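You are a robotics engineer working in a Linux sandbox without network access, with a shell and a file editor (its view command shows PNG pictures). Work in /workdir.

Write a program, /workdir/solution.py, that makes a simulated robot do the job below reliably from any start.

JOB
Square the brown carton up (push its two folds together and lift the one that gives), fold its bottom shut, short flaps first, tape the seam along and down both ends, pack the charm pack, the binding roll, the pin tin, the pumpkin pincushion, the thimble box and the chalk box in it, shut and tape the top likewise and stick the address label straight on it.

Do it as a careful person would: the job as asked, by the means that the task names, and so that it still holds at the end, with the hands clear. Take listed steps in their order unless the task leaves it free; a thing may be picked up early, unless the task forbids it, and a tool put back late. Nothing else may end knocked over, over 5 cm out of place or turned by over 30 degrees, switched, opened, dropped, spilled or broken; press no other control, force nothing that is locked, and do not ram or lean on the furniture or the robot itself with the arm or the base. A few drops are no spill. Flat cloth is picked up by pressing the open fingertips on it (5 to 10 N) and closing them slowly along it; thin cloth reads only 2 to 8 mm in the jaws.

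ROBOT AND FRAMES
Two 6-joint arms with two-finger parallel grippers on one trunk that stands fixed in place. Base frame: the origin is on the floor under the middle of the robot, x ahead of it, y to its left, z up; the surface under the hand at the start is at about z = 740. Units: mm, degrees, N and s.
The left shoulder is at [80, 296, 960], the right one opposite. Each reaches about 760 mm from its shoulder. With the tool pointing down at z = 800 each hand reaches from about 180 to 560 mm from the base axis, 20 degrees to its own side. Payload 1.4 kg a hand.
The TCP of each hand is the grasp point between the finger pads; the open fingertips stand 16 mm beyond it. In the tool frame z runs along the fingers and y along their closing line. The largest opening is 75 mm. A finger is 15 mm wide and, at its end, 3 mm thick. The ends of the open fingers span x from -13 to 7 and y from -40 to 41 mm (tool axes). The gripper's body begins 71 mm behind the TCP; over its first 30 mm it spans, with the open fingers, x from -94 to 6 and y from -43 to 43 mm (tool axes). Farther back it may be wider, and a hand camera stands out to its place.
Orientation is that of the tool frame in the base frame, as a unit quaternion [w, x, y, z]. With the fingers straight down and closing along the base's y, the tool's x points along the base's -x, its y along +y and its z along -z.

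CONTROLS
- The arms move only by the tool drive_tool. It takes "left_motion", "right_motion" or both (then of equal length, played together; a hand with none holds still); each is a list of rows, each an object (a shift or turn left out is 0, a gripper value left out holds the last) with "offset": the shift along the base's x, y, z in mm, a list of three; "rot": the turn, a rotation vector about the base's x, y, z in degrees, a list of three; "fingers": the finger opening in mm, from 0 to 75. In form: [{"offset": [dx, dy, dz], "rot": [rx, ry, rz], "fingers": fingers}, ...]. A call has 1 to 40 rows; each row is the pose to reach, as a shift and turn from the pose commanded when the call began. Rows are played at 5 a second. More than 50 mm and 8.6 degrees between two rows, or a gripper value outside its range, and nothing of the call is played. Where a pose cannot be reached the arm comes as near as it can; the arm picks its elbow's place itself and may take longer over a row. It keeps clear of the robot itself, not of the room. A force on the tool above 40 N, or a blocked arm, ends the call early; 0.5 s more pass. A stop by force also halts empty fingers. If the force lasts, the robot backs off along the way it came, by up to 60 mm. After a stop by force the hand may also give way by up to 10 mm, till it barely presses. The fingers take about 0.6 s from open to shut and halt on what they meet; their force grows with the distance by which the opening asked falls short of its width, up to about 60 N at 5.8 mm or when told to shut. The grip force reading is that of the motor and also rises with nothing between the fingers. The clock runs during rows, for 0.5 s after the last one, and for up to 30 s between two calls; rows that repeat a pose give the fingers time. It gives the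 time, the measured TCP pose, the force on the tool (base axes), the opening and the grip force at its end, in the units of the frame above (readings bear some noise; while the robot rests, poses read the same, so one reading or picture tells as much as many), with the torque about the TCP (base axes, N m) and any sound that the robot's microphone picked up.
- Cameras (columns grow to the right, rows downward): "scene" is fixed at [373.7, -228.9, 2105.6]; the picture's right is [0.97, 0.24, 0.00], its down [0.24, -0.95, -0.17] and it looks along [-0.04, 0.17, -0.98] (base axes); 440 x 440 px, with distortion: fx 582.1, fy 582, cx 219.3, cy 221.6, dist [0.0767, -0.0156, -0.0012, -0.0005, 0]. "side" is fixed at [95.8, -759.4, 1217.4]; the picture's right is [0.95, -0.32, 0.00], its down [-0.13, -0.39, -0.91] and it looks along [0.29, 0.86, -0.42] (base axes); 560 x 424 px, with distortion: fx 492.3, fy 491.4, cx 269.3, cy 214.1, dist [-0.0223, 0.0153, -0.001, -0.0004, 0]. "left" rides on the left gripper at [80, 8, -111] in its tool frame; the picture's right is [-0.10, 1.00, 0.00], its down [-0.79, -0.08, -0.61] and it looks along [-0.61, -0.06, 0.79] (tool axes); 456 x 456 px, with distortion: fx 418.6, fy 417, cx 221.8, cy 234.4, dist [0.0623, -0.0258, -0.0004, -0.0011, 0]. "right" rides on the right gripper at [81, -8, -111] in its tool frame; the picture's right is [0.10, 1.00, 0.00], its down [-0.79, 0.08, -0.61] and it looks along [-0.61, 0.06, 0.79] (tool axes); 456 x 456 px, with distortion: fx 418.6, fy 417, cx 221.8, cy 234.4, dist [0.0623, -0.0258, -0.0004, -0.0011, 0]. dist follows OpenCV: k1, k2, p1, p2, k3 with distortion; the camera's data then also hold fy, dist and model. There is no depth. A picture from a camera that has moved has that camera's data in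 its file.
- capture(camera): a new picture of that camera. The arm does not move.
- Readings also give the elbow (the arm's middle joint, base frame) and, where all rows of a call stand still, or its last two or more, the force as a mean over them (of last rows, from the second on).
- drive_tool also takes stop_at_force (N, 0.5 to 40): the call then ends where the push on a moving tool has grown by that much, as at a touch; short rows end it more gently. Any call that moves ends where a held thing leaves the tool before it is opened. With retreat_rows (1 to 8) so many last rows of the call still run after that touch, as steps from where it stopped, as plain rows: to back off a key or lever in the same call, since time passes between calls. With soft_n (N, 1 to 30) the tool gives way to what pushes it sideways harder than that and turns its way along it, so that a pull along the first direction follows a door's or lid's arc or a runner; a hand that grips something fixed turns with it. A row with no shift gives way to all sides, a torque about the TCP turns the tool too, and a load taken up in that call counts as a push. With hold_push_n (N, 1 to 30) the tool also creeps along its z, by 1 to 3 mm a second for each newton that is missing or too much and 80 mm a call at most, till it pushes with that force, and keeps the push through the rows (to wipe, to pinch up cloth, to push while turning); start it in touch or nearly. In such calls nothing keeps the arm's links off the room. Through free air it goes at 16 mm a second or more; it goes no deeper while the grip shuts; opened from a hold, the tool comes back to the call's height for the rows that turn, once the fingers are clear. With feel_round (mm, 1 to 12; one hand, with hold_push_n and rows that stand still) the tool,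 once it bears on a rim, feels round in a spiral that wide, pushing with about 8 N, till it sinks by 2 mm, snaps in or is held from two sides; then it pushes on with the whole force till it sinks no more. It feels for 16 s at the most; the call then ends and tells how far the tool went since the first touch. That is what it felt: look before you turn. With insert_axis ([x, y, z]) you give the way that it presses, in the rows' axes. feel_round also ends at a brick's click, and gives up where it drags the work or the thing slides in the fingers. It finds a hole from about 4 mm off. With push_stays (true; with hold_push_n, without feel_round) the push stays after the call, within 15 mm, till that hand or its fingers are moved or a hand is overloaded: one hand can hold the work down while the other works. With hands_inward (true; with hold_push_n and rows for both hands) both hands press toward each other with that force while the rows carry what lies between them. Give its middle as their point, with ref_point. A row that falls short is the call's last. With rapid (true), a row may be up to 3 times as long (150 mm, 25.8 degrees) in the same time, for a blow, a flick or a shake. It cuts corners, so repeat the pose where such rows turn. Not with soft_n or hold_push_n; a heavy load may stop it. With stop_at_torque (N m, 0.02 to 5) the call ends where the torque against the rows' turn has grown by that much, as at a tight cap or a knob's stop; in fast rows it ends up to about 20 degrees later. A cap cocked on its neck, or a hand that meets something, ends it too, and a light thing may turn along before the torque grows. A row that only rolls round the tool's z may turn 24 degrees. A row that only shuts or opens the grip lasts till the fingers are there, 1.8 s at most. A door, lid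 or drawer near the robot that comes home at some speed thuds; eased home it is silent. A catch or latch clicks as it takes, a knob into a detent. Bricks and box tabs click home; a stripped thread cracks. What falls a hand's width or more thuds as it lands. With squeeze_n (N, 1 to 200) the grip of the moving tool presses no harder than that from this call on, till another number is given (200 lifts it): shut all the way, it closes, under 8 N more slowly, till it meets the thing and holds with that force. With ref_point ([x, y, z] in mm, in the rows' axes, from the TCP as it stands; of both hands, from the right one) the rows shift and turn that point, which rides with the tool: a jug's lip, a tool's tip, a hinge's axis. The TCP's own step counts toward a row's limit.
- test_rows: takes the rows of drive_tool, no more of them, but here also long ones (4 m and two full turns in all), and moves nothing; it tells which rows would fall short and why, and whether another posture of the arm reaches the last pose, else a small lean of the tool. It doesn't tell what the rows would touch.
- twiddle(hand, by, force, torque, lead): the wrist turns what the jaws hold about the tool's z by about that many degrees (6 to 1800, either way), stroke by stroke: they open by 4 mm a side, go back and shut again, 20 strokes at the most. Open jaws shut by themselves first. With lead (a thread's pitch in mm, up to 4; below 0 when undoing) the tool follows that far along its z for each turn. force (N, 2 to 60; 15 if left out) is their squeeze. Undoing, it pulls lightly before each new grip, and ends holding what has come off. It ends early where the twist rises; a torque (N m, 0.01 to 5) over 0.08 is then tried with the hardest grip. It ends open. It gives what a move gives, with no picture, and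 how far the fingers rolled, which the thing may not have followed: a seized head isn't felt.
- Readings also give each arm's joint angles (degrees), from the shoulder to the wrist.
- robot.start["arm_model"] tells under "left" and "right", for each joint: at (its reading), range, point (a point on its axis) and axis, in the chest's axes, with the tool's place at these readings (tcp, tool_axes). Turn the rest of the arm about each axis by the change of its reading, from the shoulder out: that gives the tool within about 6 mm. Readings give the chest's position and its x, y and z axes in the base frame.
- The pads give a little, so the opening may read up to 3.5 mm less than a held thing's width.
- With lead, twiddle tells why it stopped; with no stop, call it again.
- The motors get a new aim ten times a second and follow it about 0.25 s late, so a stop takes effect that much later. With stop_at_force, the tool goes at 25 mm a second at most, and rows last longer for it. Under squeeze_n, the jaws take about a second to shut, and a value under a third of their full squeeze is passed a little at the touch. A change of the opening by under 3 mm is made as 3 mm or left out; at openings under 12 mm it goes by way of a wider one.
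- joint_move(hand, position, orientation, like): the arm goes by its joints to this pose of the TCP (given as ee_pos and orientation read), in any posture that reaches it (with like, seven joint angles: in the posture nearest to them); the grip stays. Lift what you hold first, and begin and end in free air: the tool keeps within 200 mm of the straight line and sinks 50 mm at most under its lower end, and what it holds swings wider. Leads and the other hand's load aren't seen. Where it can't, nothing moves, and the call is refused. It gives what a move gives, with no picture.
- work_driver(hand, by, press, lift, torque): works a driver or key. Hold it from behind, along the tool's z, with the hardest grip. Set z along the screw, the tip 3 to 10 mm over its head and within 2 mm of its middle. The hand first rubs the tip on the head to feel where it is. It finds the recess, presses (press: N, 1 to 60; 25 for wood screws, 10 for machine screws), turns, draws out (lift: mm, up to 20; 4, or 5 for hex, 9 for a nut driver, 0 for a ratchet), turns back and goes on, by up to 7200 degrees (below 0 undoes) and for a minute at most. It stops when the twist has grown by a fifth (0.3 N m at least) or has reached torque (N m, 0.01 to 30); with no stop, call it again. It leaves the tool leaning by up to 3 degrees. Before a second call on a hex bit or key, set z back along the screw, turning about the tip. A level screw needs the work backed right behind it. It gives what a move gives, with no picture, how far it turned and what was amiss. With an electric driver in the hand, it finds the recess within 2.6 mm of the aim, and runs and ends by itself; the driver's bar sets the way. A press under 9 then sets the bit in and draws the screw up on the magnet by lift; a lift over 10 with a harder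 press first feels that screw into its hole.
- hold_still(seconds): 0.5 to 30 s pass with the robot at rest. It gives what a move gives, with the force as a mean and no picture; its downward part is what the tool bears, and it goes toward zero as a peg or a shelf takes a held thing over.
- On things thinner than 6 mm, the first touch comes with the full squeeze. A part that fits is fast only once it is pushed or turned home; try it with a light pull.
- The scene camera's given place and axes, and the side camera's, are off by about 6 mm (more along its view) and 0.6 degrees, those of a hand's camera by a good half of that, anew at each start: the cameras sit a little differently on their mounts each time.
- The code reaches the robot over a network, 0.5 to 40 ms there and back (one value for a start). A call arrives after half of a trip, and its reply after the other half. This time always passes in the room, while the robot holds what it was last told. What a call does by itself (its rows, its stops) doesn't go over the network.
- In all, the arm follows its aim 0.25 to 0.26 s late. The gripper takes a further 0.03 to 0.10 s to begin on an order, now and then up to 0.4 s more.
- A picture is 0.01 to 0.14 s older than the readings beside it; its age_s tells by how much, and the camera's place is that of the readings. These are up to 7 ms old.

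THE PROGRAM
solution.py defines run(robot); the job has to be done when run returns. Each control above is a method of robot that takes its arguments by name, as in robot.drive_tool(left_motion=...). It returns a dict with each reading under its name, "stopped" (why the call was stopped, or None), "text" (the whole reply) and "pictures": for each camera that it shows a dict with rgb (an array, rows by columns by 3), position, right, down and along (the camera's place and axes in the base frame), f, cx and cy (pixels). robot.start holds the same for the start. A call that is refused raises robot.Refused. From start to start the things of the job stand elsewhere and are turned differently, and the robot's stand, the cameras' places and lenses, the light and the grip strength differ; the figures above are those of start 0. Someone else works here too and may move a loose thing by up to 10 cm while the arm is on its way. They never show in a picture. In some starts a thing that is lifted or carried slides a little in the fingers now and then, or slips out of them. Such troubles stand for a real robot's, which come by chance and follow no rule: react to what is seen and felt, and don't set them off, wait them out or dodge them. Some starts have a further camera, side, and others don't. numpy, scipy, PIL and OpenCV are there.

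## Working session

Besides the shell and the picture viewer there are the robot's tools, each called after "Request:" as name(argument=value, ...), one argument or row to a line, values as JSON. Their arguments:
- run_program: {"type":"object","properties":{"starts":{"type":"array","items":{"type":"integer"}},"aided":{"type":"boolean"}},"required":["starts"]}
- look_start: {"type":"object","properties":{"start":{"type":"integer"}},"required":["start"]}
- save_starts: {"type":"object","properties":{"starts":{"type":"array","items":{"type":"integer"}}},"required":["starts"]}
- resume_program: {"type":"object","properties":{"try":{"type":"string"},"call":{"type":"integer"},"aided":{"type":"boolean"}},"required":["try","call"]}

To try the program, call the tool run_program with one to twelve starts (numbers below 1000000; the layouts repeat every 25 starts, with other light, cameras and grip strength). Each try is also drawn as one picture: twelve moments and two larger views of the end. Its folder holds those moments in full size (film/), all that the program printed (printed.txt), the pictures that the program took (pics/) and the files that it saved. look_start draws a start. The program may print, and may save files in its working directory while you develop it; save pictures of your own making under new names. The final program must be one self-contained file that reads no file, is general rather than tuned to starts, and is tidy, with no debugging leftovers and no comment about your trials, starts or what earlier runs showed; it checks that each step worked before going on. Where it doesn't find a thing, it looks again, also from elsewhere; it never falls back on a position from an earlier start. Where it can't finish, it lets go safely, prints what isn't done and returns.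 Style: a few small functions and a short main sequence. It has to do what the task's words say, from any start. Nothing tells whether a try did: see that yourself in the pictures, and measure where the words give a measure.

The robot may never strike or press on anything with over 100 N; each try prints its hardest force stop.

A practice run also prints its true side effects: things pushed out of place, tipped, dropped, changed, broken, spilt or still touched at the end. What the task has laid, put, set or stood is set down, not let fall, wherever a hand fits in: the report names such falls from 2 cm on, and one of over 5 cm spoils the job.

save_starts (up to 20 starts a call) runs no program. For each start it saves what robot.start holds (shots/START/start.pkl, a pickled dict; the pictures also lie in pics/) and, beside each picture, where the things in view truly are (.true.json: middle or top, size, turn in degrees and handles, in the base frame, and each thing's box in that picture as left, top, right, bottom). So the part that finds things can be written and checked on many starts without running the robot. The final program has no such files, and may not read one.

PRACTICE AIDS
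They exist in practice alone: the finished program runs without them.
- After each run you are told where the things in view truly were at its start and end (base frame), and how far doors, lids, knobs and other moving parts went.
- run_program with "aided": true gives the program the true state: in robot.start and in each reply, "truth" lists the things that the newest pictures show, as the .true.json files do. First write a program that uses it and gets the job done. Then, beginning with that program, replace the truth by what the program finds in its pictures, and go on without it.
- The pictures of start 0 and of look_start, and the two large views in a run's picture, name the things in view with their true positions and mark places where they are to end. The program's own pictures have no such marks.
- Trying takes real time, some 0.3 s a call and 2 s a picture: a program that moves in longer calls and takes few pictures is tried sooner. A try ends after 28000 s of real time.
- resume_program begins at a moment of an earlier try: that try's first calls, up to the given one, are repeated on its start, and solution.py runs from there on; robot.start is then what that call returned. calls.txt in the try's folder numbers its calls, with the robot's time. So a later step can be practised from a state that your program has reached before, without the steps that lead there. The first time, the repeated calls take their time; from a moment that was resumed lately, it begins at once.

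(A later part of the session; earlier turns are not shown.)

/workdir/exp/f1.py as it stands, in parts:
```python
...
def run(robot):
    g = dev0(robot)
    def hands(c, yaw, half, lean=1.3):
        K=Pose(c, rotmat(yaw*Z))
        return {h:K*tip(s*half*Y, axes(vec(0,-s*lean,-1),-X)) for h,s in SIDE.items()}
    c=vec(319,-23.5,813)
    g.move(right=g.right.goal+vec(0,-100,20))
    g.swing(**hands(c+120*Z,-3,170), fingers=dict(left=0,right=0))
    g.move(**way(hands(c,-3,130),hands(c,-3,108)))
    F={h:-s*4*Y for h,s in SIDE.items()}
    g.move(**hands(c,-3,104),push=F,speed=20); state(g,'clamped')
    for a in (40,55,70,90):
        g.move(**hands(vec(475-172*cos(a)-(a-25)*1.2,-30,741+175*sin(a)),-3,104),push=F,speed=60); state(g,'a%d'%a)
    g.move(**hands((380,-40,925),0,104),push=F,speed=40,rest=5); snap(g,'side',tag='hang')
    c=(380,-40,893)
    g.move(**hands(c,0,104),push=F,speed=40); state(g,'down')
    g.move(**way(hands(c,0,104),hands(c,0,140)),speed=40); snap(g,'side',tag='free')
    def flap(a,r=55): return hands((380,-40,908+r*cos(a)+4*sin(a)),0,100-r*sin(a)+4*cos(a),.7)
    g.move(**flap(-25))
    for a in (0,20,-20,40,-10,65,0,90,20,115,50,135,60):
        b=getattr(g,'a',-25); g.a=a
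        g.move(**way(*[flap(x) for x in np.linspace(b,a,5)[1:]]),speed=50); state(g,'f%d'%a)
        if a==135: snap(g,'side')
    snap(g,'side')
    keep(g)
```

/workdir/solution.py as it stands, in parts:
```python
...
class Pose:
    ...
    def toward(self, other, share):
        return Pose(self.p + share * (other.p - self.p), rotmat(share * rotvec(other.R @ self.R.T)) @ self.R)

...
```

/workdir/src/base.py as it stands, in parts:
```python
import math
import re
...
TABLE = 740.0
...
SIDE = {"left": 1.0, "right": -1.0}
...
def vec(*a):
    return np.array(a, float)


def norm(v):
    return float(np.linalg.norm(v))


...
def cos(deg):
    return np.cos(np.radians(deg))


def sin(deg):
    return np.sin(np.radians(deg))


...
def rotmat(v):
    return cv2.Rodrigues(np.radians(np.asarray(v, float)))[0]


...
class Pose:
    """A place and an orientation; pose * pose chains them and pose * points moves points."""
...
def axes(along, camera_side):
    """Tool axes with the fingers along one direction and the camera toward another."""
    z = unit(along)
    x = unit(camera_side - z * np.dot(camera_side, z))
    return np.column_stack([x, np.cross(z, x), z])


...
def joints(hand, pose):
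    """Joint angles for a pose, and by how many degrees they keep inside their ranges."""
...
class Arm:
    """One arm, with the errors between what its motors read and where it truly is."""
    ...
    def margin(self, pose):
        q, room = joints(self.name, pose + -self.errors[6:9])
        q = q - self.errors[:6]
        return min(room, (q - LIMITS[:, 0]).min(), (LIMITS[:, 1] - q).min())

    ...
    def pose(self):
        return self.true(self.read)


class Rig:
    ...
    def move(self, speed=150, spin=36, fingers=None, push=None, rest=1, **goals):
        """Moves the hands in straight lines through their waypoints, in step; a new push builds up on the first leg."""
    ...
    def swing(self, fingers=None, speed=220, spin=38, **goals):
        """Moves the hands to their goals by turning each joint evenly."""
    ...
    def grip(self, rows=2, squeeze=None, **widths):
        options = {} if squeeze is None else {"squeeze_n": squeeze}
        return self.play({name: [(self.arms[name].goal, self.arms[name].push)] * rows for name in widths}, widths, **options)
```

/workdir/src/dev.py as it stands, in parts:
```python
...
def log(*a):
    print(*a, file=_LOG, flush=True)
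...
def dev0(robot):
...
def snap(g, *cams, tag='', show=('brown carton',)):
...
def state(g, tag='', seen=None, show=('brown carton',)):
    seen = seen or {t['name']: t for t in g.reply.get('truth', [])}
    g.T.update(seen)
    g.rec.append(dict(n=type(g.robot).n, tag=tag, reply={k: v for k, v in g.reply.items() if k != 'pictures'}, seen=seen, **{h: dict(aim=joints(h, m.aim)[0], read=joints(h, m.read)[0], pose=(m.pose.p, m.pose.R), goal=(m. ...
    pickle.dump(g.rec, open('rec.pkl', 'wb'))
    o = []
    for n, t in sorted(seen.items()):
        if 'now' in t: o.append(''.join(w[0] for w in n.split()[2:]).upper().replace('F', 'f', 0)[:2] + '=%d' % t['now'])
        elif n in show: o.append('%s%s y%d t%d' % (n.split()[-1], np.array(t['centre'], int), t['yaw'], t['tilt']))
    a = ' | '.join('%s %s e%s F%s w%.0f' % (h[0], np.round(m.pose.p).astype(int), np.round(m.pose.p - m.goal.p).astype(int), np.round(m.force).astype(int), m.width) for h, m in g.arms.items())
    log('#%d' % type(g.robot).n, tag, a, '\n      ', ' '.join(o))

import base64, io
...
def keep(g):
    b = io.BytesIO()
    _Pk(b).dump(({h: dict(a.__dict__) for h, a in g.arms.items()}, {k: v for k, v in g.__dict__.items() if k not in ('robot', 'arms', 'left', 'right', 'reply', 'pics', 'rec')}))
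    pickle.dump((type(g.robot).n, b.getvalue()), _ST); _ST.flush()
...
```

```bash
cd /workdir && ./lg && ./crop '*side' 140 40 360 320 1 4
```

```text
runs/018_start0/
#37 clamped l [327  94 824] e[2 1 2] F[ 1  6 -1] w0 | r [ 311 -140  823] e[-2  0  0] F[-2 -5  0] w0 
       carton[351 -22 742] y-93 t0 BB=0 BW=92 LB=1 LT=1 LW=87 RB=0 RT=0 RW=87
#38 a40 l [332  82 866] e[ 1 -4  2] F[0 1 0] w0 | r [ 317 -141  865] e[-3  5  2] F[ 2 -1 -2] w0 
       carton[355 -14 763] y-93 t12 BB=0 BW=113 LB=1 LT=1 LW=67 RB=0 RT=0 RW=67
#39 a55 l [344  79 897] e[-2 -7  3] F[ 1 -1  0] w0 | r [ 331 -140  896] e[-3  7  2] F[ 1  0 -1] w0 
       carton[359 -11 767] y-92 t15 BB=0 BW=114 LB=1 LT=1 LW=65 RB=0 RT=0 RW=65
#40 a70 l [366  78 922] e[-2 -9  7] F[-2  0  0] w0 | r [ 353 -137  921] e[-3  9  6] F[-1  1  0] w0 
       carton[364  17 742] y-93 t0 BB=0 BT=0 BW=105 LB=1 LW=74 RB=0 RT=0 RW=74
#41 a90 l [400  77 933] e[ -3 -10   7] F[-4  0  0] w0 | r [ 388 -136  933] e[-3 11  7] F[-1  1 -1] w0 
       carton[364  17 742] y-93 t0 BB=0 BT=0 BW=105 LB=1 LT=1 LW=74 RT=0 RW=74
#43 hang l [378  69 941] e[-2 -8  7] F[1 0 0] w0 | r [ 377 -145  940] e[-3 12  5] F[1 0 0] w0 
       carton[364  17 742] y-93 t0 BB=0 BT=0 BW=105 LB=1 LT=1 LW=74 RT=0 RW=74
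#44 down l [378  68 912] e[-2 -8 10] F[0 0 0] w0 | r [ 377 -145  913] e[-3 12 10] F[0 0 0] w0 
       carton[364  17 742] y-93 t0 BB=0 BT=0 BW=105 LB=1 LT=1 LW=74 RT=0 RW=74
#46 free l [380 113 903] e[0 0 0] F[ 0  0 -1] w0 | r [ 380 -190  905] e[0 2 2] F[-2  0  0] w0 
       carton[364  17 742] y-93 t0 BB=0 BT=0 BW=105 LB=1 LT=1 LW=74 RT=0 RW=74
#48 f0 l [379  75 976] e[-1  2  0] F[-2  0 -1] w0 | r [ 379 -153  975] e[-1  0 -1] F[-1 -1  0] w0 
       carton[364  17 742] y-93 t0 BB=0 BT=0 BW=105 LB=1 LT=1 LW=74 RT=0 RW=74
#49 f20 l [379  56 975] e[-1  2  0] F[-1  1  0] w0 | r [ 380 -135  976] e[ 0 -1  2] F[0 0 0] w0 
       carton[364  17 742] y-93 t0 BB=0 BT=0 BW=105 LB=1 LT=1 LW=74 RT=0 RW=74
#50 f-20 l [382  90 969] e[ 2 -2 -3] F[1 0 0] w0 | r [ 381 -170  971] e[1 1 0] F[0 1 0] w0 
       carton[364  17 742] y-93 t0 BB=0 BT=0 BW=105 LB=1 LT=1 LW=74 RT=0 RW=74
#51 f40 l [380  37 967] e[0 0 1] F[-3  2  0] w0 | r [ 380 -116  968] e[0 1 3] F[0 0 0] w0 
       carton[364  17 742] y-93 t0 BB=0 BT=0 BW=105 LT=1 LW=74 RB=0 RT=0 RW=74
#52 f-10 l [381  82 973] e[ 1 -1 -2] F[1 0 0] w0 | r [ 380 -161  973] e[ 0  1 -2] F[ 1  0 -1] w0 
       carton[364  17 742] y-93 t0 BB=0 BT=0 BW=105 LB=1 LT=1 LW=74 RT=0 RW=74
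#53 f65 l [380  22 950] e[0 1 2] F[0 1 1] w0 | r [ 380 -101  951] e[0 0 3] F[-1  0  1] w0 
       carton[364  17 742] y-93 t0 BB=0 BT=0 BW=105 LT=1 LW=74 RB=0 RT=0 RW=74
#54 f0 l [381  73 974] e[ 1 -1 -2] F[2 0 0] w0 | r [ 380 -153  974] e[ 0  1 -2] F[ 0 -1  1] w0 
       carton[364  17 742] y-93 t0 BB=0 BT=0 BW=105 LB=1 LT=1 LW=74 RT=0 RW=74
#55 f90 l [381  15 927] e[1 1 2] F[2 0 1] w0 | r [380 -95 928] e[ 0 -1  3] F[0 1 0] w0 
       carton[364  17 742] y-93 t0 BB=0 BT=0 BW=105 LT=1 LW=74 RB=0 RT=0 RW=74
#56 f20 l [380  53 972] e[ 0 -1 -3] F[ 1 -1  0] w0 | r [ 380 -134  972] e[ 0  0 -3] F[ 0  0 -1] w0 
       carton[364  17 742] y-93 t0 BB=0 BT=0 BW=105 LB=1 LT=1 LW=74 RT=0 RW=74
#57 f115 l [381  16 905] e[ 1 -1  3] F[-1  0  0] w0 | r [380 -97 904] e[0 0 2] F[0 0 0] w0 
       carton[364  17 742] y-93 t0 BB=0 BT=0 BW=105 LT=1 LW=74 RB=0 RT=0 RW=74
#58 f50 l [380  29 956] e[ 0  0 -4] F[0 0 0] w0 | r [ 380 -109  956] e[ 0  1 -3] F[ 0  0 -1] w0 
       carton[364  17 742] y-93 t0 BB=0 BT=0 BW=105 LT=1 LW=74 RB=0 RT=0 RW=74
#59 f135 l [380  18 897] e[ 0 -9 12] F[ 0 -2  3] w0 | r [ 379 -102  898] e[-1  6 13] F[ 2 -1  4] w0 
       carton[364  17 742] y-93 t0 BB=0 BT=0 BW=106 LT=1 LW=73 RB=0 RT=0 RW=73
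#60  l [380  18 897] e[ 0 -9 12] F[ 0 -2  3] w0 | r [ 379 -102  898] e[-1  6 13] F[ 2 -1  4] w0 
       carton[364  17 742] y-93 t0 BB=0 BT=0 BW=106 LT=1 LW=73 RB=0 RT=0 RW=73
#61 f60 l [379  23 949] e[-1  0 -3] F[-1 -1 -1] w0 | r [ 379 -103  949] e[-1  0 -3] F[1 0 0] w0 
       carton[364  17 742] y-93 t0 BB=0 BT=0 BW=106 LT=1 LW=73 RB=0 RT=0 RW=73
#62  l [379  23 949] e[-1  0 -3] F[-1 -1 -1] w0 | r [ 379 -103  949] e[-1  0 -3] F[1 0 0] w0 
       carton[364  17 742] y-93 t0 BB=0 BT=0 BW=106 LT=1 LW=73 RB=0 RT=0 RW=73
```

View /workdir/v/a.png

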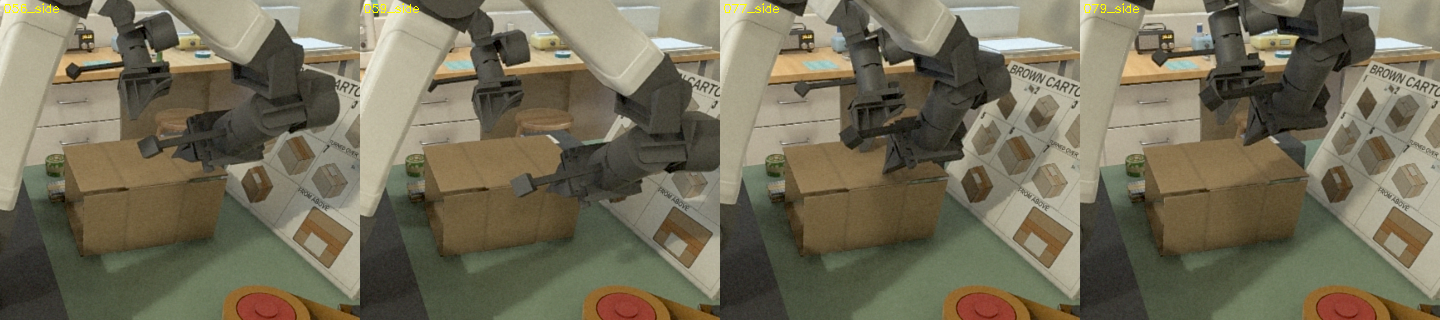

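```bash
cd /workdir && sed -i 's/F={h:-s\*4\*Y/F={h:-s*10*Y/; s/K\*tip(s\*half\*Y, axes/K*tip(s*half*Y-s*(3 if lean>1 else 0)*Z, axes/' exp/f1.py && python3 - <<'E'
s=open('src/dev.py').read()
s=s.replace("""log('#%d' % type(g.robot).n, tag, a, '\\n      ', ' '.join(o))""","""old = getattr(g, 'said', []); g.said = o
    log('#%d' % type(g.robot).n, tag, re.sub(r'\\[ +', '[', re.sub(' +', ' ', a)), ' '.join(x for x in o if x not in old and not x.endswith(('=0', '=1'))))""")
open('src/dev.py','w').write(s)
E
./mk exp/f1.py @012:33
```

```text
runs/012_start0
```

Request:
resume_program(
  try="012_start0",
  call=33,
  aided=true,
)

```text
start 0: the program ran to its end; ended at 160 s after 29 calls; force stops 0; side effects: none; picture: runs/019_start0/film.png
truly, at the start (base frame, mm): brown carton middle [348.0, -25.0, 742.0], turned -90.0 degrees; charm pack middle [253.0, 155.0, 752.0], turned -90.0 degrees; brown carton inside top [303.0, -25.0, 813.0], turned -90.0 degrees; binding roll middle [266.0, 282.0, 759.0], turned 173.0 degrees; pin tin middle [343.0, 155.0, 750.0], turned -90.0 degrees; pumpkin pincushion middle [458.0, 222.0, 756.0], turned -61.0 degrees; thimble box middle [541.0, 300.0, 756.0], turned -100.0 degrees; chalk box middle [433.0, 312.0, 750.0], turned -172.0 degrees; address label middle [531.0, 205.0, 815.0], turned -90.0 degrees; brown carton left bottom flap middle [266.0, 5.0, 748.0], turned to 0.0 degrees (shut 90.0, open 0.0); brown carton front bottom flap middle [262.0, -25.0, 742.0], turned to 0.0 degrees (shut 90.0, open 0.0); brown carton left wall middle [348.0, 5.0, 748.0], turned to 2.0 degrees (shut 90.0, open 0.0); brown carton back bottom flap middle [262.0, -165.0, 751.0], turned to 0.0 degrees (shut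 90.0, open 0.0); brown carton left top flap middle [430.0, 5.0, 748.0], turned to 0.0 degrees (shut 90.0, open 0.0); brown carton back wall middle [348.0, -165.0, 751.0], turned to 178.0 degrees (shut 90.0, open 0.0); brown carton front top flap middle [434.0, -25.0, 742.0], turned to 0.0 degrees (shut 90.0, open 0.0)
truly, at the end (base frame, mm): brown carton middle [357.0, -67.0, 742.0], turned -98.0 degrees; charm pack middle [253.0, 161.0, 752.0], turned -90.0 degrees; binding roll middle [266.0, 282.0, 759.0], turned 173.0 degrees; pin tin middle [343.0, 155.0, 750.0], turned -90.0 degrees; pumpkin pincushion middle [458.0, 222.0, 756.0], turned -61.0 degrees; thimble box middle [541.0, 300.0, 756.0], turned -100.0 degrees; chalk box middle [433.0, 312.0, 750.0], turned -172.0 degrees; address label middle [531.0, 205.0, 815.0], turned -90.0 degrees; brown carton back wall middle [356.0, -74.0, 885.0], turned to 92.8 degrees (shut 90.0, open 0.0); brown carton back top flap middle [442.0, -86.0, 885.0], turned to 0.1 degrees (shut 90.0, open 0.0); brown carton back bottom flap middle [271.0, -62.0, 885.0], turned to 0.0 degrees (shut 90.0, open 0.0); brown carton left wall middle [370.0, 30.0, 814.0], turned to 87.2 degrees (shut 90.0, open 0.0); brown carton left top flap middle [452.0, 18.0, 814.0], turned to 1.3 degrees (shut 90.0, open 0.0); brown carton right wall middle [342.0, -171.0, 814.0], turned to 87.2 degrees (shut 90.0, open 0.0); brown carton left bottom flap middle [289.0, 41.0, 814.0], turned to 1.0 degrees (shut 90.0, open 0.0); brown carton right top flap middle [424.0, -183.0, 813.0], turned to -0.0 degrees (shut 90.0, open 0.0)
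truly, parts that move: brown carton left bottom flap turns from 90 (shut) to 0 (open) degrees: 0 at the start, 0 to 1 on the way, 1 at the end; brown carton front bottom flap turns from 90 (shut) to 0 (open) degrees: 0 at the start, 0 to 0 on the way, 0 at the end; brown carton left wall turns from 90 (shut) to 0 (open) degrees: 2 at the start, 2 to 125.9 on the way, 87.2 at the end; brown carton back bottom flap turns from 90 (shut) to 0 (open) degrees: 0 at the start, 0 to 0 on the way, 0 at the end; brown carton left top flap turns from 90 (shut) to 0 (open) degrees: 0 at the start, 0 to 1.3 on the way, 1.3 at the end; brown carton back wall turns from 90 (shut) to 0 (open) degrees: 178 at the start, 54.1 to 178 on the way, 92.8 at the end; brown carton front top flap turns from 90 (shut) to 0 (open) degrees: 0 at the start, 0 to 0 on the way, 0 at the end; brown carton back top flap turns from 90 (shut) to 0 (open) degrees: 0 at the start, 0 to 0.1 on the way, 0.1 at the end
```

```bash
cd /workdir && ./lg && ./crop '*side' 140 40 360 320 1 4
```

```text
runs/019_start0/
#37 clamped l [328 92 822] e[3 -1 2] F[-1 12 0] w0 | r [312 -139 828] e[-1 1 2] F[-1 -11 0] w0 carton[351 -27 742] y-93 t0 BW=88 LW=92 RW=92
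#38 a40 l [333 74 867] e[1 -13 6] F[0 2 -1] w0 | r [315 -129 883] e[-4 18 17] F[0 -2 0] w0 carton[353 -65 767] y-94 t15 BW=54 LW=125 RW=125
#39 a55 l [344 69 904] e[-2 -18 13] F[0 -1 0] w0 | r [328 -126 913] e[-6 21 16] F[1 0 -1] w0 carton[357 -67 742] y-98 t0 BW=91 LW=88 RW=88
#40 a70 l [364 65 930] e[-5 -22 18] F[0 0 0] w0 | r [349 -123 937] e[-7 23 19] F[-1 1 -1] w0 BW=92 LW=87 RW=87
#41 a90 l [396 62 940] e[-7 -25 18] F[-2 0 0] w0 | r [382 -120 948] e[-8 27 19] F[-2 1 -1] w0 
#43 hang l [375 56 949] e[-5 -21 17] F[1 0 0] w0 | r [374 -130 955] e[-6 27 18] F[0 0 0] w0 
#44 down l [375 55 920] e[-5 -22 20] F[1 0 1] w0 | r [373 -130 927] e[-7 27 21] F[0 1 0] w0 
#46 free l [379 113 900] e[-1 0 0] F[0 0 -1] w0 | r [379 -191 907] e[-1 1 1] F[-2 0 0] w0 
#48 f0 l [379 75 976] e[-1 2 0] F[-1 0 0] w0 | r [379 -154 975] e[-1 0 -1] F[0 0 0] w0 
#49 f20 l [380 55 975] e[0 1 0] F[0 0 0] w0 | r [380 -135 976] e[0 -1 2] F[0 -1 -1] w0 
#50 f-20 l [382 90 969] e[2 -2 -2] F[1 0 -1] w0 | r [380 -171 972] e[0 1 0] F[0 0 0] w0 
#51 f40 l [380 37 968] e[0 1 2] F[0 0 0] w0 | r [380 -116 968] e[0 0 2] F[0 0 1] w0 
#52 f-10 l [381 82 973] e[1 -1 -2] F[0 0 0] w0 | r [381 -162 973] e[1 1 -2] F[0 0 0] w0 
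#53 f65 l [380 22 950] e[0 1 2] F[0 1 0] w0 | r [380 -101 951] e[0 0 3] F[0 0 1] w0 
#54 f0 l [381 72 974] e[1 -1 -2] F[0 -1 1] w0 | r [380 -153 973] e[0 0 -3] F[1 1 -1] w0 
#55 f90 l [381 15 927] e[1 1 2] F[0 1 0] w0 | r [380 -95 927] e[0 -1 2] F[0 1 0] w0 
#56 f20 l [379 54 971] e[-1 0 -3] F[1 0 0] w0 | r [380 -134 971] e[0 0 -3] F[0 0 1] w0 
#57 f115 l [381 16 904] e[1 -2 3] F[0 0 0] w0 | r [380 -97 905] e[0 1 3] F[-1 0 1] w0 
#58 f50 l [379 29 956] e[-1 0 -3] F[3 0 -1] w0 | r [379 -109 956] e[-1 1 -4] F[1 -1 -1] w0 
#59 f135 l [381 17 902] e[1 -10 17] F[2 -1 5] w0 | r [380 -99 903] e[0 9 18] F[1 1 6] w0 
#60  l [381 17 902] e[1 -10 17] F[2 -1 5] w0 | r [380 -99 903] e[0 9 18] F[1 1 6] w0 
#61 f60 l [379 23 949] e[-1 0 -3] F[-1 0 -1] w0 | r [379 -104 949] e[-1 0 -3] F[-1 1 0] w0 
#62  l [379 23 949] e[-1 0 -3] F[-1 0 -1] w0 | r [379 -104 949] e[-1 0 -3] F[-1 1 0] w0 
```

View /workdir/v/a.png

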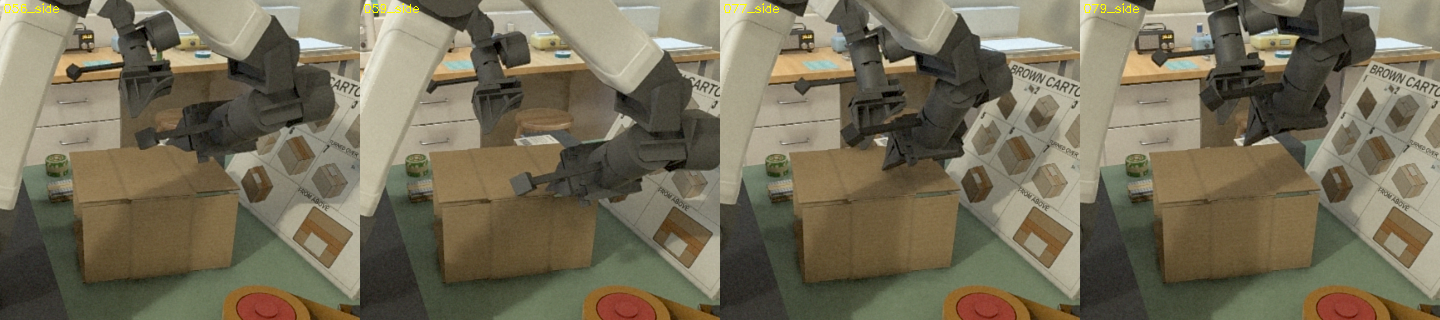

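```bash
cd /workdir
cat > pl2.py <<'E'
exec(open('src/base.py').read())
import itertools,functools
roller=vec(141,-50,0)
def gunpose(c,hd,s,z,gam):
    t=vec(cos(hd),sin(hd),0); u=-Z*cos(gam)-t*sin(gam); w=np.cross(Z,t); R=np.column_stack([u,np.cross(w,u),w])
    return Pose(vec(*c,z)+s*t-R@roller,R)
def m(h,c,hd,k,side,top):
    hold=Pose((-50 if side>0 else -85,-17,0),axes(vec(sin(k),0,-cos(k)),side*X))
    return min(joints(h,gunpose(c,hd,s,top+z,gam)*hold)[1] for s,z,gam in((-115,-45,-25),(-115,10,-15),(0,12,15),(112,12,45),(115,-50,55)))
H=range(0,360,20)
print(' '*24,' '.join('%6d'%h for h in H))
for h in('right','left'):
 for side in(1,-1):
  for c in((350,-30),(420,-60),(480,-60),(400,-160),(480,-160),(340,-270),(400,-270),(480,-270)):
    print('%5s %2d %14s'%(h,side,c),' '.join('%3d/%-2d'%b if b[0]>-5 else '     .' for hd in H for b in[max((round(min(m(h,c,hd,k,side,top) for top in(845,912))),k) for k in range(0,71,10))]))
E
python3 pl2.py
```

```text
                              0     20     40     60     80    100    120    140    160    180    200    220    240    260    280    300    320    340
right  1     (350, -30)      .      .      .      .      .   7/10  20/10  28/10  22/20      .      .      .      .      .      .      .      .      .
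right  1     (420, -60)      .      .      .      .  -3/0   17/10  29/10  30/20   5/10      .      .      .      .      .      .      .      .      .
right  1     (480, -60)      .      .      .      .      .  23/10  37/10  21/10      .      .      .      .      .      .      .      .      .      .
right  1    (400, -160)      .      .      .      .   5/10  18/10  28/10  19/20      .      .      .      .      .      .      .      .      .      .
right  1    (480, -160)      .      .      .      .  15/10  27/10  33/20  11/10      .      .      .      .      .      .      .      .      .      .
right  1    (340, -270)      .      .      .   1/10   9/20  15/30  15/30      .      .      .      .      .      .      .      .      .      .      .
right  1    (400, -270)      .      .      .   1/10  14/10  23/10  21/30      .      .      .      .      .      .      .      .      .      .      .
right  1    (480, -270)      .      .      .   7/10  22/10  30/10  24/20      .      .      .      .      .      .      .      .      .      .      .
right -1     (350, -30)      .      .      .      .      .      .      .      .      .      .      .      .      .      .      .      .      .      .
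right -1     (420, -60)      .      .      .      .      .      .      .      .      .      .      .      .      .      .      .      .      .      .
right -1     (480, -60)      .      .      .      .      .      .      .      .      .      .      .      .      .      .      .      .      .      .
right -1    (400, -160)      .      .      .      .      .      .      .      .      .      .      .      .      .      .      .      .      .      .
right -1    (480, -160)      .      .      .      .      .      .      .      .      .      .      .      .      .      .      .      .      .      .
right -1    (340, -270)      .      .      .      .      .      .      .      .      .      .      .      .      .      .      .      .      .      .
right -1    (400, -270)      .      .      .      .      .      .      .      .      .      .      .      .      .      .      .      .      .      .
right -1    (480, -270)      .      .      .      .      .      .      .      .      .      .      .      .      .      .      .      .      .      .
 left  1     (350, -30)   0/0   19/10  32/10  29/20   3/10      .      .      .      .      .      .      .      .      .      .      .      .      .
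 left  1     (420, -60)      .  16/0   35/10  28/10  -3/0       .      .      .      .      .      .      .      .      .      .      .      .      .
 left  1     (480, -60)      .      .  34/10  36/10      .      .      .      .      .      .      .      .      .      .      .      .      .      .
 left  1    (400, -160)      .  14/0   46/10   5/0       .      .      .      .      .      .      .      .      .      .      .      .      .      .
 left  1    (480, -160)      .      .  42/0       .      .      .      .      .      .      .      .      .      .      .      .      .      .      .
 left  1    (340, -270)      .  18/0   -2/0       .      .      .      .      .      .      .      .      .      .      .      .      .      .      .
 left  1    (400, -270)      .      .  -4/0       .      .      .      .      .      .      .      .      .      .      .      .      .      .      .
 left  1    (480, -270)      .      .      .      .      .      .      .      .      .      .      .      .      .      .      .      .      .      .
 left -1     (350, -30)      .      .      .      .      .      .      .      .      .      .      .      .      .      .      .      .      .      .
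 left -1     (420, -60)      .      .      .      .      .      .      .      .      .      .      .      .      .      .      .      .      .      .
 left -1     (480, -60)      .      .      .      .      .      .      .      .      .      .      .      .      .      .      .      .      .      .
 left -1    (400, -160)      .      .      .      .      .      .      .      .      .      .      .      .      .      .      .      .      .      .
 left -1    (480, -160)      .      .      .      .      .      .      .      .      .      .      .      .      .      .      .      .      .      .
 left -1    (340, -270)      .      .      .      .      .      .      .      .      .      .      .      .      .      .      .      .      .      .
 left -1    (400, -270)      .      .      .      .      .      .      .      .      .      .      .      .      .      .      .      .      .      .
 left -1    (480, -270)      .      .      .      .      .      .      .      .      .      .      .      .      .      .      .      .      .      .
```

```bash
cd /workdir
cat > src/plan.py <<'E'


# ---------------------------------------------------------------- keeping clear

class Block:
    """A box-shaped obstacle."""

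    def __init__(self, pose, size):
        self.pose, self.half = pose, np.asarray(size, float) / 2


def upright(p, yaw=0.0):
    return Pose(p, rotmat(yaw * Z))


def tip(p, R):
    """The tool pose with these axes whose fingertips are at p."""
    return Pose(p - 16 * R[:, 2], R)


@functools.cache
def gripper_balls(width):
    """Balls (x, y, z, radius) that fill the gripper in tool axes, the fingertips first."""
    finger = ((16, 2, (-5, 4)), (0, 4.5, (-19, -8, 2)), (-18, 7.5, (-32, -16, -1)), (-34, 10, (-52, -28, -4)), (-52, 12, (-84, -58, -32, -6)))
    balls = [(x, s * (width / 2 + r), z, r) for z, r, xs in finger for x in xs for s in (1, -1)]
    balls += [(x, y, -68, 13) for x in (-82, -57, -32, -7) for y in (-31, 0, 31)]
    balls += [(-44, 0, z, 31) for z in (-95, -120, -145, -170)]
    return np.array(balls + [(x, 0, -117, 8) for x in (0, 20, 40, 60)] + [(88, 0, -113, 22)], float)


def arm_balls(hand, pose, width):
    """Balls that fill the gripper, the wrist and the arm."""
    q = joints(hand, pose)[0]
    out = vec(cos(q[0]), -SIDE[hand] * sin(q[0]), 0)
    pitch = q[1:4].sum() - 90
    ahead, above = out * cos(pitch) - Z * sin(pitch), out * sin(pitch) + Z * cos(pitch)
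    wrist = pose * vec(-44, 0, -166.3)
    shoulder = vec(60, 300 * SIDE[hand], 960) + 20 * out
    elbow = shoulder + 264 * (out * sin(q[1]) + Z * cos(q[1]))
    shares = np.array([[0], [0.2], [0.4], [0.6], [0.8]])
    links = np.vstack([wrist + 40 * above, wrist + 80 * above, wrist - 37 * ahead,
                       (wrist - 74 * ahead) * (1 - shares) + elbow * shares, elbow * (1 - shares) + shoulder * shares])
    balls = gripper_balls(round(width))
    return np.vstack([pose * balls[:, :3], links]), np.append(balls[:, 3], np.full(len(links), 38))


def distances(points, blocks):
    """Signed distance from each point to the nearest block."""
    p, R, half = (np.array(a) for a in zip(*((b.pose.p, b.pose.R, b.half) for b in blocks)))
    d = np.abs((points - p[:, None]) @ R) - half[:, None]
    return (np.linalg.norm(np.maximum(d, 0), axis=2) + np.minimum(d.max(2), 0)).min(0)


def room(arm, pose, width, blocks, touched=(), other=None):
    """The least that a pose leaves to spare, in degrees of a joint or millimetres; fingers may meet what is touched."""
    least = arm.margin(pose)
    if least < 0:
        return least - 50
    points, radii = arm_balls(arm.name, pose, width)
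    least = min(least, (points[16:, 2] - radii[16:]).min() - TABLE)
    if blocks:
        least = min(least, (distances(points, blocks) - radii).min())
    if touched:
        least = min(least, (distances(points[16:], touched) - radii[16:]).min())
    if other:
        least = min(least, (np.linalg.norm(points[:, None] - other[0], axis=2) - radii[:, None] - other[1]).min())
    return least


def best(options, rate):
    """The option whose worst rating is highest, and that rating; rate yields an option's ratings one by one."""
    winner, record = None, -np.inf
    for option in options:
        worst = np.inf
        for rating in rate(option):
            worst = min(worst, rating)
            if worst <= record:
                break
        else:
            winner, record = option, worst
    return winner, record
E
sed -i 's/^import math/import functools\nimport itertools\nimport math/' src/base.py
sed -i "s#\['src/base.py','src/dev.py'\]#['src/base.py','src/plan.py','src/dev.py']#" mk
cat > exp/f2.py <<'E'

def way(*L): return {h:[l[h] for l in L] for h in SIDE}
def standing(K, lam, sig, cam, end=100):
    """K: lying carton centre. poses: approach, grip, ... """
    def hold(hinge, a, deep=32):
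        F = K * Pose(hinge, rotmat(a*Y))
        return F * tip(vec(-70+deep,0,0), axes(vec(cos(sig),sin(sig),0), cam*vec(-sin(sig),cos(sig),0)))
    h0=vec(-51,0,72)
    o=[hold(h0+vec(-70*(1-cos(lam)),0,-70*sin(lam)),lam,-30),hold(h0+vec(-70*(1-cos(lam)),0,-70*sin(lam)),lam,12),hold(h0,lam)]
    for r in (15,30,45,60,75,90):
        foot=121-min(r/45,1)*170
        o.append(hold(vec(foot-223*cos(39.5+r),0,-72+223*sin(39.5+r)),lam+(end-lam)*r/90))
    return o
def run(robot):
    g = dev0(robot)
    K=upright((352,-25.5,813),-3)
    o,r=best(itertools.product(range(0,61,10),range(-30,61,15),(1,-1)),lambda o:(room(g.right,p,40,[],[Block(K,(102,204,144))] if k<3 else ()) for k,p in enumerate(standing(K,*o))))
    log(o,r)
    if r<2: return
    P=standing(K,*o)
    g.move(right=g.right.goal+30*Z); g.swing(right=P[0]+70*Z,fingers=dict(right=45))
    g.move(right=P[:2],speed=80); snap(g,'side',tag='under')
    g.move(right=P[2],speed=60); state(g,'bent'); g.grip(rows=4,right=0,squeeze=25); snap(g,'side',tag='gripped')
    for p in P[3:]: g.move(right=p,speed=80); state(g)
    snap(g,'side')
    g.grip(right=40); g.move(right=g.right.goal*Pose(-60*Z)); snap(g,'side')
    keep(g)
E
./mk exp/f2.py @012:33; python3 - <<'E'
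import os;os.chdir('/tmp')
exec(open('/workdir/solution.py').read())
a=Arm('right');K=upright((352,-25.5,813),-3)
o,r=best(itertools.product(range(0,61,10),range(-30,61,15),(1,-1)),lambda o:(room(a,p,40,[],[Block(K,(102,204,144))] if k<3 else ()) for k,p in enumerate(standing(K,*o))))
print(o,r)
for p in standing(K,*o):print(p.p,joints('right',p))
E
```

```text
runs/012_start0
(60, 45, -1) 18.000955868709525
[209.9 -29.4 920.8] (array([ 69.3, -23.6, 152.4,  -0.7,  97. , -33.8]), np.float64(22.621557166764035))
[230.9 -30.5 884.4] (array([ 63.8, -14.9, 157. , -14.3,  92.6, -37.2]), np.float64(18.000955868709525))
[275.9 -32.8 927.7] (array([ 53.4, -16.4, 146.4,  -1.9,  84.5, -43.5]), np.float64(28.63864384700676))
[266.8 -32.4 967.8] (array([ 52.1, -19.5, 136. ,  14.7,  79.9, -40.1]), np.float64(38.99933924059553))
[267.  -32.4 997.1] (array([ 48.9, -17.8, 126. ,  26.6,  74. , -38.3]), np.float64(48.98952698591336))
[ 272.6  -32.7 1011.5] (array([ 45. , -13.8, 118.2,  34.5,  67.6, -37.6]), np.float64(53.465446500202695))
[ 336.4  -36.  1010.2] (array([ 34.1,   1.1, 103.4,  42.5,  57.4, -44.4]), np.float64(45.54993931485657))
[397.7 -39.2 993.2] (array([ 27. ,  17.9,  86.4,  51.5,  50.7, -49.9]), np.float64(36.48977771210526))
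[452.7 -42.1 961.6] (array([ 22.3,  36.2,  66.2,  62.3,  46.2, -54.3]), np.float64(25.73484027771169))
```

Request:
resume_program(
  try="012_start0",
  call=33,
  aided=true,
)

```text
start 0: the program ran to its end; ended at 133 s after 17 calls; force stops 0; side effects: none; picture: runs/020_start0/film.png
truly, at the start (base frame, mm): brown carton middle [348.0, -25.0, 742.0], turned -90.0 degrees; charm pack middle [253.0, 155.0, 752.0], turned -90.0 degrees; brown carton inside top [303.0, -25.0, 813.0], turned -90.0 degrees; binding roll middle [266.0, 282.0, 759.0], turned 173.0 degrees; pin tin middle [343.0, 155.0, 750.0], turned -90.0 degrees; pumpkin pincushion middle [458.0, 222.0, 756.0], turned -61.0 degrees; thimble box middle [541.0, 300.0, 756.0], turned -100.0 degrees; chalk box middle [433.0, 312.0, 750.0], turned -172.0 degrees; address label middle [531.0, 205.0, 815.0], turned -90.0 degrees; brown carton left bottom flap middle [266.0, 5.0, 748.0], turned to 0.0 degrees (shut 90.0, open 0.0); brown carton front bottom flap middle [262.0, -25.0, 742.0], turned to 0.0 degrees (shut 90.0, open 0.0); brown carton left wall middle [348.0, 5.0, 748.0], turned to 2.0 degrees (shut 90.0, open 0.0); brown carton back bottom flap middle [262.0, -165.0, 751.0], turned to 0.0 degrees (shut 90.0, open 0.0); brown carton left top flap middle [430.0, 5.0, 748.0], turned to 0.0 degrees (shut 90.0, open 0.0); brown carton back wall middle [348.0, -165.0, 751.0], turned to 178.0 degrees (shut 90.0, open 0.0); brown carton front top flap middle [434.0, -25.0, 742.0], turned to 0.0 degrees (shut 90.0, open 0.0)
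truly, at the end (base frame, mm): brown carton middle [386.0, -24.0, 742.0], turned -93.0 degrees; charm pack middle [253.0, 161.0, 752.0], turned -90.0 degrees; binding roll middle [266.0, 282.0, 759.0], turned 173.0 degrees; pin tin middle [343.0, 155.0, 750.0], turned -90.0 degrees; pumpkin pincushion middle [458.0, 222.0, 756.0], turned -61.0 degrees; thimble box middle [541.0, 300.0, 756.0], turned -100.0 degrees; chalk box middle [433.0, 312.0, 750.0], turned -172.0 degrees; address label middle [531.0, 205.0, 815.0], turned -90.0 degrees; brown carton back top flap middle [472.0, -37.0, 885.0], turned to 0.0 degrees (shut 90.0, open 0.0); brown carton back wall middle [386.0, -33.0, 885.0], turned to 93.5 degrees (shut 90.0, open 0.0); brown carton right top flap middle [463.0, -135.0, 813.0], turned to -0.0 degrees (shut 90.0, open 0.0); brown carton left bottom flap middle [309.0, 77.0, 814.0], turned to 1.0 degrees (shut 90.0, open 0.0); brown carton back bottom flap middle [299.0, -28.0, 885.0], turned to -0.1 degrees (shut 90.0, open 0.0); brown carton right wall middle [380.0, -130.0, 813.0], turned to 86.5 degrees (shut 90.0, open 0.0); brown carton left wall middle [391.0, 73.0, 814.0], turned to 86.5 degrees (shut 90.0, open 0.0); brown carton left top flap middle [474.0, 68.0, 814.0], turned to 1.3 degrees (shut 90.0, open 0.0)
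truly, parts that move: brown carton left bottom flap turns from 90 (shut) to 0 (open) degrees: 0 at the start, 0 to 1 on the way, 1 at the end; brown carton front bottom flap turns from 90 (shut) to 0 (open) degrees: 0 at the start, 0 to 0.1 on the way, 0 at the end; brown carton left wall turns from 90 (shut) to 0 (open) degrees: 2 at the start, 2 to 87.8 on the way, 86.5 at the end; brown carton back bottom flap turns from 90 (shut) to 0 (open) degrees: 0 at the start, -0.1 to 2.4 on the way, -0.1 at the end; brown carton left top flap turns from 90 (shut) to 0 (open) degrees: 0 at the start, 0 to 1.3 on the way, 1.3 at the end; brown carton back wall turns from 90 (shut) to 0 (open) degrees: 178 at the start, 92.2 to 178 on the way, 93.5 at the end; brown carton front top flap turns from 90 (shut) to 0 (open) degrees: 0 at the start, 0 to 0 on the way, 0 at the end; brown carton back top flap turns from 90 (shut) to 0 (open) degrees: 0 at the start, 0 to 0 on the way, 0 at the end
```

```bash
cd /workdir && ./lg && ./crop '*side' 140 40 360 320 1 4
```

```text
runs/020_start0/
(60, 45, -1) 18.89288854667359
#37 under l [324 260 906] e[-1 0 0] F[0 0 0] w0 | r [232 -26 892] e[1 4 7] F[0 1 1] w45 carton[353 -23 742] y-93 t0 BB=2 BW=92 LW=87 RW=87
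#38 bent l [324 260 906] e[-1 0 0] F[-1 1 0] w0 | r [274 -34 923] e[-2 -1 -5] F[0 1 0] w45 carton[364 -23 752] y-93 t6 BW=93 LW=86 RW=86
#40 gripped l [324 260 906] e[-1 0 0] F[0 1 0] w0 | r [276 -33 927] e[0 0 -1] F[-1 0 0] w0 carton[386 -24 742] y-93 t0
#41  l [324 260 906] e[-1 0 0] F[0 0 0] w0 | r [267 -32 966] e[0 0 -2] F[-2 -2 -2] w0 
#42  l [325 260 906] e[0 0 0] F[0 0 0] w0 | r [267 -33 996] e[0 0 -1] F[-1 0 1] w0 
#43  l [325 260 906] e[0 0 0] F[0 1 0] w0 | r [273 -33 1011] e[0 -1 0] F[-1 1 -1] w0 
#44  l [324 260 906] e[-1 0 0] F[0 0 0] w0 | r [336 -37 1010] e[0 -1 0] F[-1 0 0] w0 
#45  l [325 260 906] e[0 0 0] F[0 0 0] w0 | r [397 -40 994] e[-1 -1 1] F[-2 -1 -1] w0 
#46  l [325 260 906] e[0 0 0] F[-1 0 -1] w0 | r [451 -43 961] e[-1 -1 0] F[-1 0 0] w0 
#47  l [325 260 906] e[0 0 0] F[-1 0 -1] w0 | r [451 -43 961] e[-1 -1 0] F[-1 0 0] w0 
#50  l [325 260 906] e[0 0 0] F[0 0 0] w0 | r [457 -85 1003] e[-1 0 0] F[0 0 -1] w40 
```

View /workdir/v/a.png

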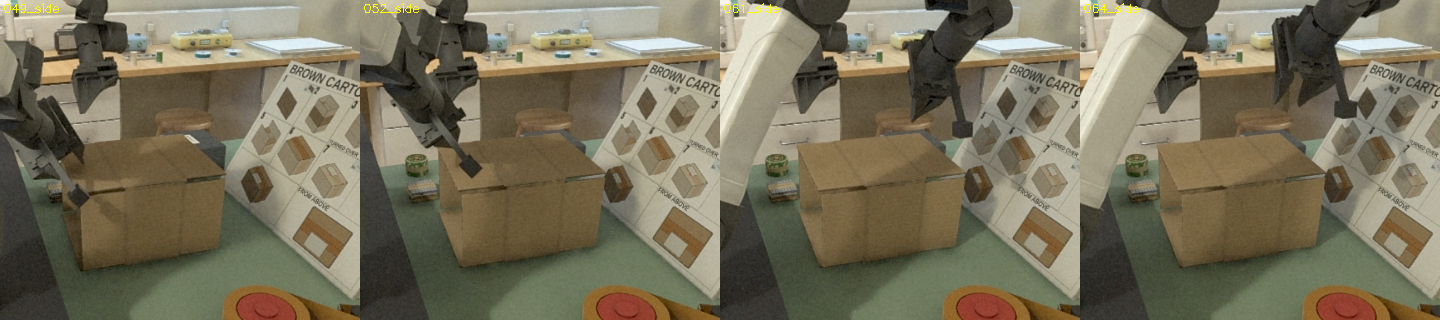

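```bash
cd /workdir && cat > exp/f2.py <<'E'

def way(*L): return {h:[l[h] for l in L] for h in SIDE}
def standing(K, K1, lam, sig, cam, y):
    def hold(deep,a=0): return Pose((-121,y,72),rotmat(a*Y)) * tip(vec(deep,0,0), axes(vec(cos(sig),sin(sig),0), cam*vec(-sin(sig),cos(sig),0)))
    o=[K*hold(-25,lam),K*hold(28,lam)]
    for r in (15,30,45,60,75,90):
        M=K.toward(K1,r/90); M.p[2]=741+72*cos(r)+121*sin(r)+8
        o.append(M*Pose(R=rotmat(r*Y))*hold(28,max(lam-r,0)))
    return o+[o[-1]+-9*Z]
def run(robot):
    g = dev0(robot)
    K=upright((386,-28,813),-3); K1=upright((400,-70,861),10)
    o,r=best(itertools.product((0,10),range(-30,76,15),(1,-1),(0,)),lambda o:(room(g.right,p,30,[],[Block(K,(102,204,144))] if k<2 else ()) for k,p in enumerate(standing(K,K1,*o))))
    log(o,r)
    if r<2: return
    P=standing(K,K1,*o)
    g.swing(right=P[0]+70*Z,fingers=dict(right=30))
    g.move(right=P[:2],speed=80); snap(g,'side',tag='under')
    g.grip(rows=4,right=0,squeeze=30); state(g,'gripped')
    for p in P[2:]: g.move(right=p,speed=80); state(g)
    snap(g,'side')
    g.grip(right=30); g.move(right=g.right.goal+70*Z); snap(g,'side')
    def hands(z, half, lean=.6):
        return {h:K1*tip(vec(0,s*half,z), axes(vec(0,-s*lean,-1),-X)) for h,s in SIDE.items()}
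    def flap(a,r=55): return hands(47+r*cos(a)+4*sin(a),100-r*sin(a)+4*cos(a))
    g.swing(**hands(170,140),fingers=dict(right=0))
    g.move(**flap(-25))
    for a in (0,20,-20,40,-10,65,0,90,20,115,50,135,60):
        b=getattr(g,'a',-25); g.a=a
        g.move(**way(*[flap(x) for x in np.linspace(b,a,5)[1:]]),speed=50); state(g,'f%d'%a)
        if a==135: snap(g,'side')
    snap(g,'side')
    keep(g)
E
./mk exp/f2.py @020:50; python3 - <<'E'
import os;os.chdir('/tmp')
exec(open('/workdir/solution.py').read())
a=Arm('right');K=upright((386,-28,813),-3); K1=upright((400,-70,861),10)
o,r=best(itertools.product((0,10),range(-30,76,15),(1,-1),(0,)),lambda o:(room(a,p,30,[],[Block(K,(102,204,144))] if k<2 else ()) for k,p in enumerate(standing(K,K1,*o))))
print(o,r)
for p in standing(K,K1,*o):print(p.p,joints('right',p))
E
```

```text
runs/020_start0
(10, 30, -1, 0) -52.02897068184929
[226.5 -27.7 891.7] (array([ 89.8,  27.3, 160.9, -80. , 151.2, -68.9]), np.float64(8.037223920012124))
[278.7 -30.4 882.5] (array([ 77.2,  33.3, 160. , -90. , 139. , -74.9]), np.float64(-2.0289706818492874))
[303.6 -41.8 947.1] (array([ 69. ,   1. , 160.3, -54.9, 127.8, -72.1]), np.float64(14.665198615723483))
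[334.3 -51.3 987.6] (array([ 56.7, -16.2, 145.5, -12. , 109.4, -64.1]), np.float64(29.478406204185916))
[ 368.9  -58.5 1011.9] (array([ 44.2, -12.1, 125.8,  14.1,  91.2, -62.5]), np.float64(49.18302055710585))
[ 405.   -63.1 1018.3] (array([ 34.6,   1. , 103.8,  35.5,  76.8, -64.5]), np.float64(52.474708374795355))
[ 440.3  -65.2 1006.4] (array([ 28.2,  19.5,  78.5,  57.3,  67. , -68.6]), np.float64(30.69858237399849))
[472.3 -65.4 976.9] (array([ 24.4,  45.7,  41.6,  84.6,  61. , -73.5]), np.float64(3.409043393042765))
[472.3 -65.4 967.9] (array([ 24.4,  44.7,  45.5,  81.7,  61. , -73.5]), np.float64(6.311063401134959))
```

```bash
cd /workdir && cat > pl3.py <<'E'
exec(open('src/base.py').read()+open('src/plan.py').read())
def poses(K,K1,flap,sig,cam):
    F={'up':Pose((-121,0,72)),'r':Pose((-117,-100,0),rotmat(90*X)),'l':Pose((-117,100,0),rotmat(90*X))}[flap]
    def hold(deep): return F*tip(vec(deep,0,0), axes(vec(cos(sig),sin(sig),0), cam*vec(-sin(sig),cos(sig),0)))
    return [K*hold(28),K1*Pose(R=rotmat(90*Y))*hold(-15),K*hold(-25),K1*Pose(R=rotmat(90*Y))*hold(28)]
H=range(-60,121,15)
print(' '*18,' '.join('%11d'%h for h in H))
for h in('right','left'):
  a=Arm(h)
  for c in((350,-30),(420,-60),(480,-60),(340,-160),(400,-160),(480,-160),(340,-270),(400,-270),(480,-270)):
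    row=[]
    for yaw in H:
        K=upright((*c,813),yaw)
        fl={'up':Block(K*Pose((-86,0,72)),(70,200,4)),'r':Block(K*Pose((-82,-100,0)),(70,4,140)),'l':Block(K*Pose((-82,100,0)),(70,4,140))}
        trunk=[Block(Pose((0,0,500)),(220,900,900)),Block(Pose((-30,0,1200)),(60,60,900))]
        o,r=best(itertools.product(fl,range(-60,61,15),(1,-1),range(-60,61,30)),lambda o:(room(a,p,30,trunk+[b for n,b in fl.items() if n!=o[0] and k%2==0]) for k,p in enumerate(poses(K,upright((*c,861),yaw+o[3]),*o[:3]))))
        row.append('%11s'%('%d:%s%d'%(r,o[0],o[1]) if r>0 else '.'))
    print('%5s %12s'%(h,c),' '.join(row))
E
python3 pl3.py
```

```text
                           -60         -45         -30         -15           0          15          30          45          60          75          90         105         120
right   (350, -30)           .           .           .           .           .           .           .           .           .           .     14:l-45     16:l-45      9:l-45
right   (420, -60)      1:r-60      3:r-60           .           .           .           .           .           .           .           .     18:l-45     10:l-45     3:up-45
right   (480, -60)      0:up60      4:r-45     15:r-45           .           .           .           .           .           .      0:l-45     14:l-45      5:l-45     2:up-60
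right  (340, -160)           .      3:l-60      3:l-60           .           .           .           .           .           .     11:l-30     17:l-45     11:l-45      4:l-45
right  (400, -160)      7:r-45      2:l-60      3:l-60           .           .           .           .           .      0:l-45     20:l-45     15:l-45      7:l-45      3:l-60
right  (480, -160)      4:r-45     14:r-45     12:r-45           .           .           .           .           .           .     18:l-45      9:l-45      3:l-60           .
right  (340, -270)      4:l-45      8:l-45           .           .           .           .           .      0:r-30     10:r-45     13:l-45     10:l-45      3:l-60      3:l-60
right  (400, -270)     16:r-45      2:l-45           .           .           .           .           .           .     20:l-45     14:l-45      7:l-45      3:l-60           .
right  (480, -270)     15:r-45     18:r-45           .           .           .           .           .           .     19:l-45     11:l-45      3:l-60           .           .
 left   (350, -30)           .           .           .           .           .           .           .           .           .           .           .           .           .
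 left   (420, -60)           .           .           .           .           .           .           .           .           .           .           .           .           .
 left   (480, -60)           .           .           .           .           .     13:l-45      3:l-60           .           .           .           .           .           .
 left  (340, -160)           .           .           .           .           .           .           .           .           .           .           .           .           .
 left  (400, -160)           .           .           .           .           .           .           .           .           .           .           .           .           .
 left  (480, -160)           .           .           .           .           .      3:l-60           .           .           .           .           .           .           .
 left  (340, -270)           .           .           .           .           .           .           .           .           .           .           .           .           .
 left  (400, -270)           .           .           .           .           .           .           .           .           .           .           .           .           .
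 left  (480, -270)           .           .           .           .           .           .           .           .           .           .           .           .           .
```

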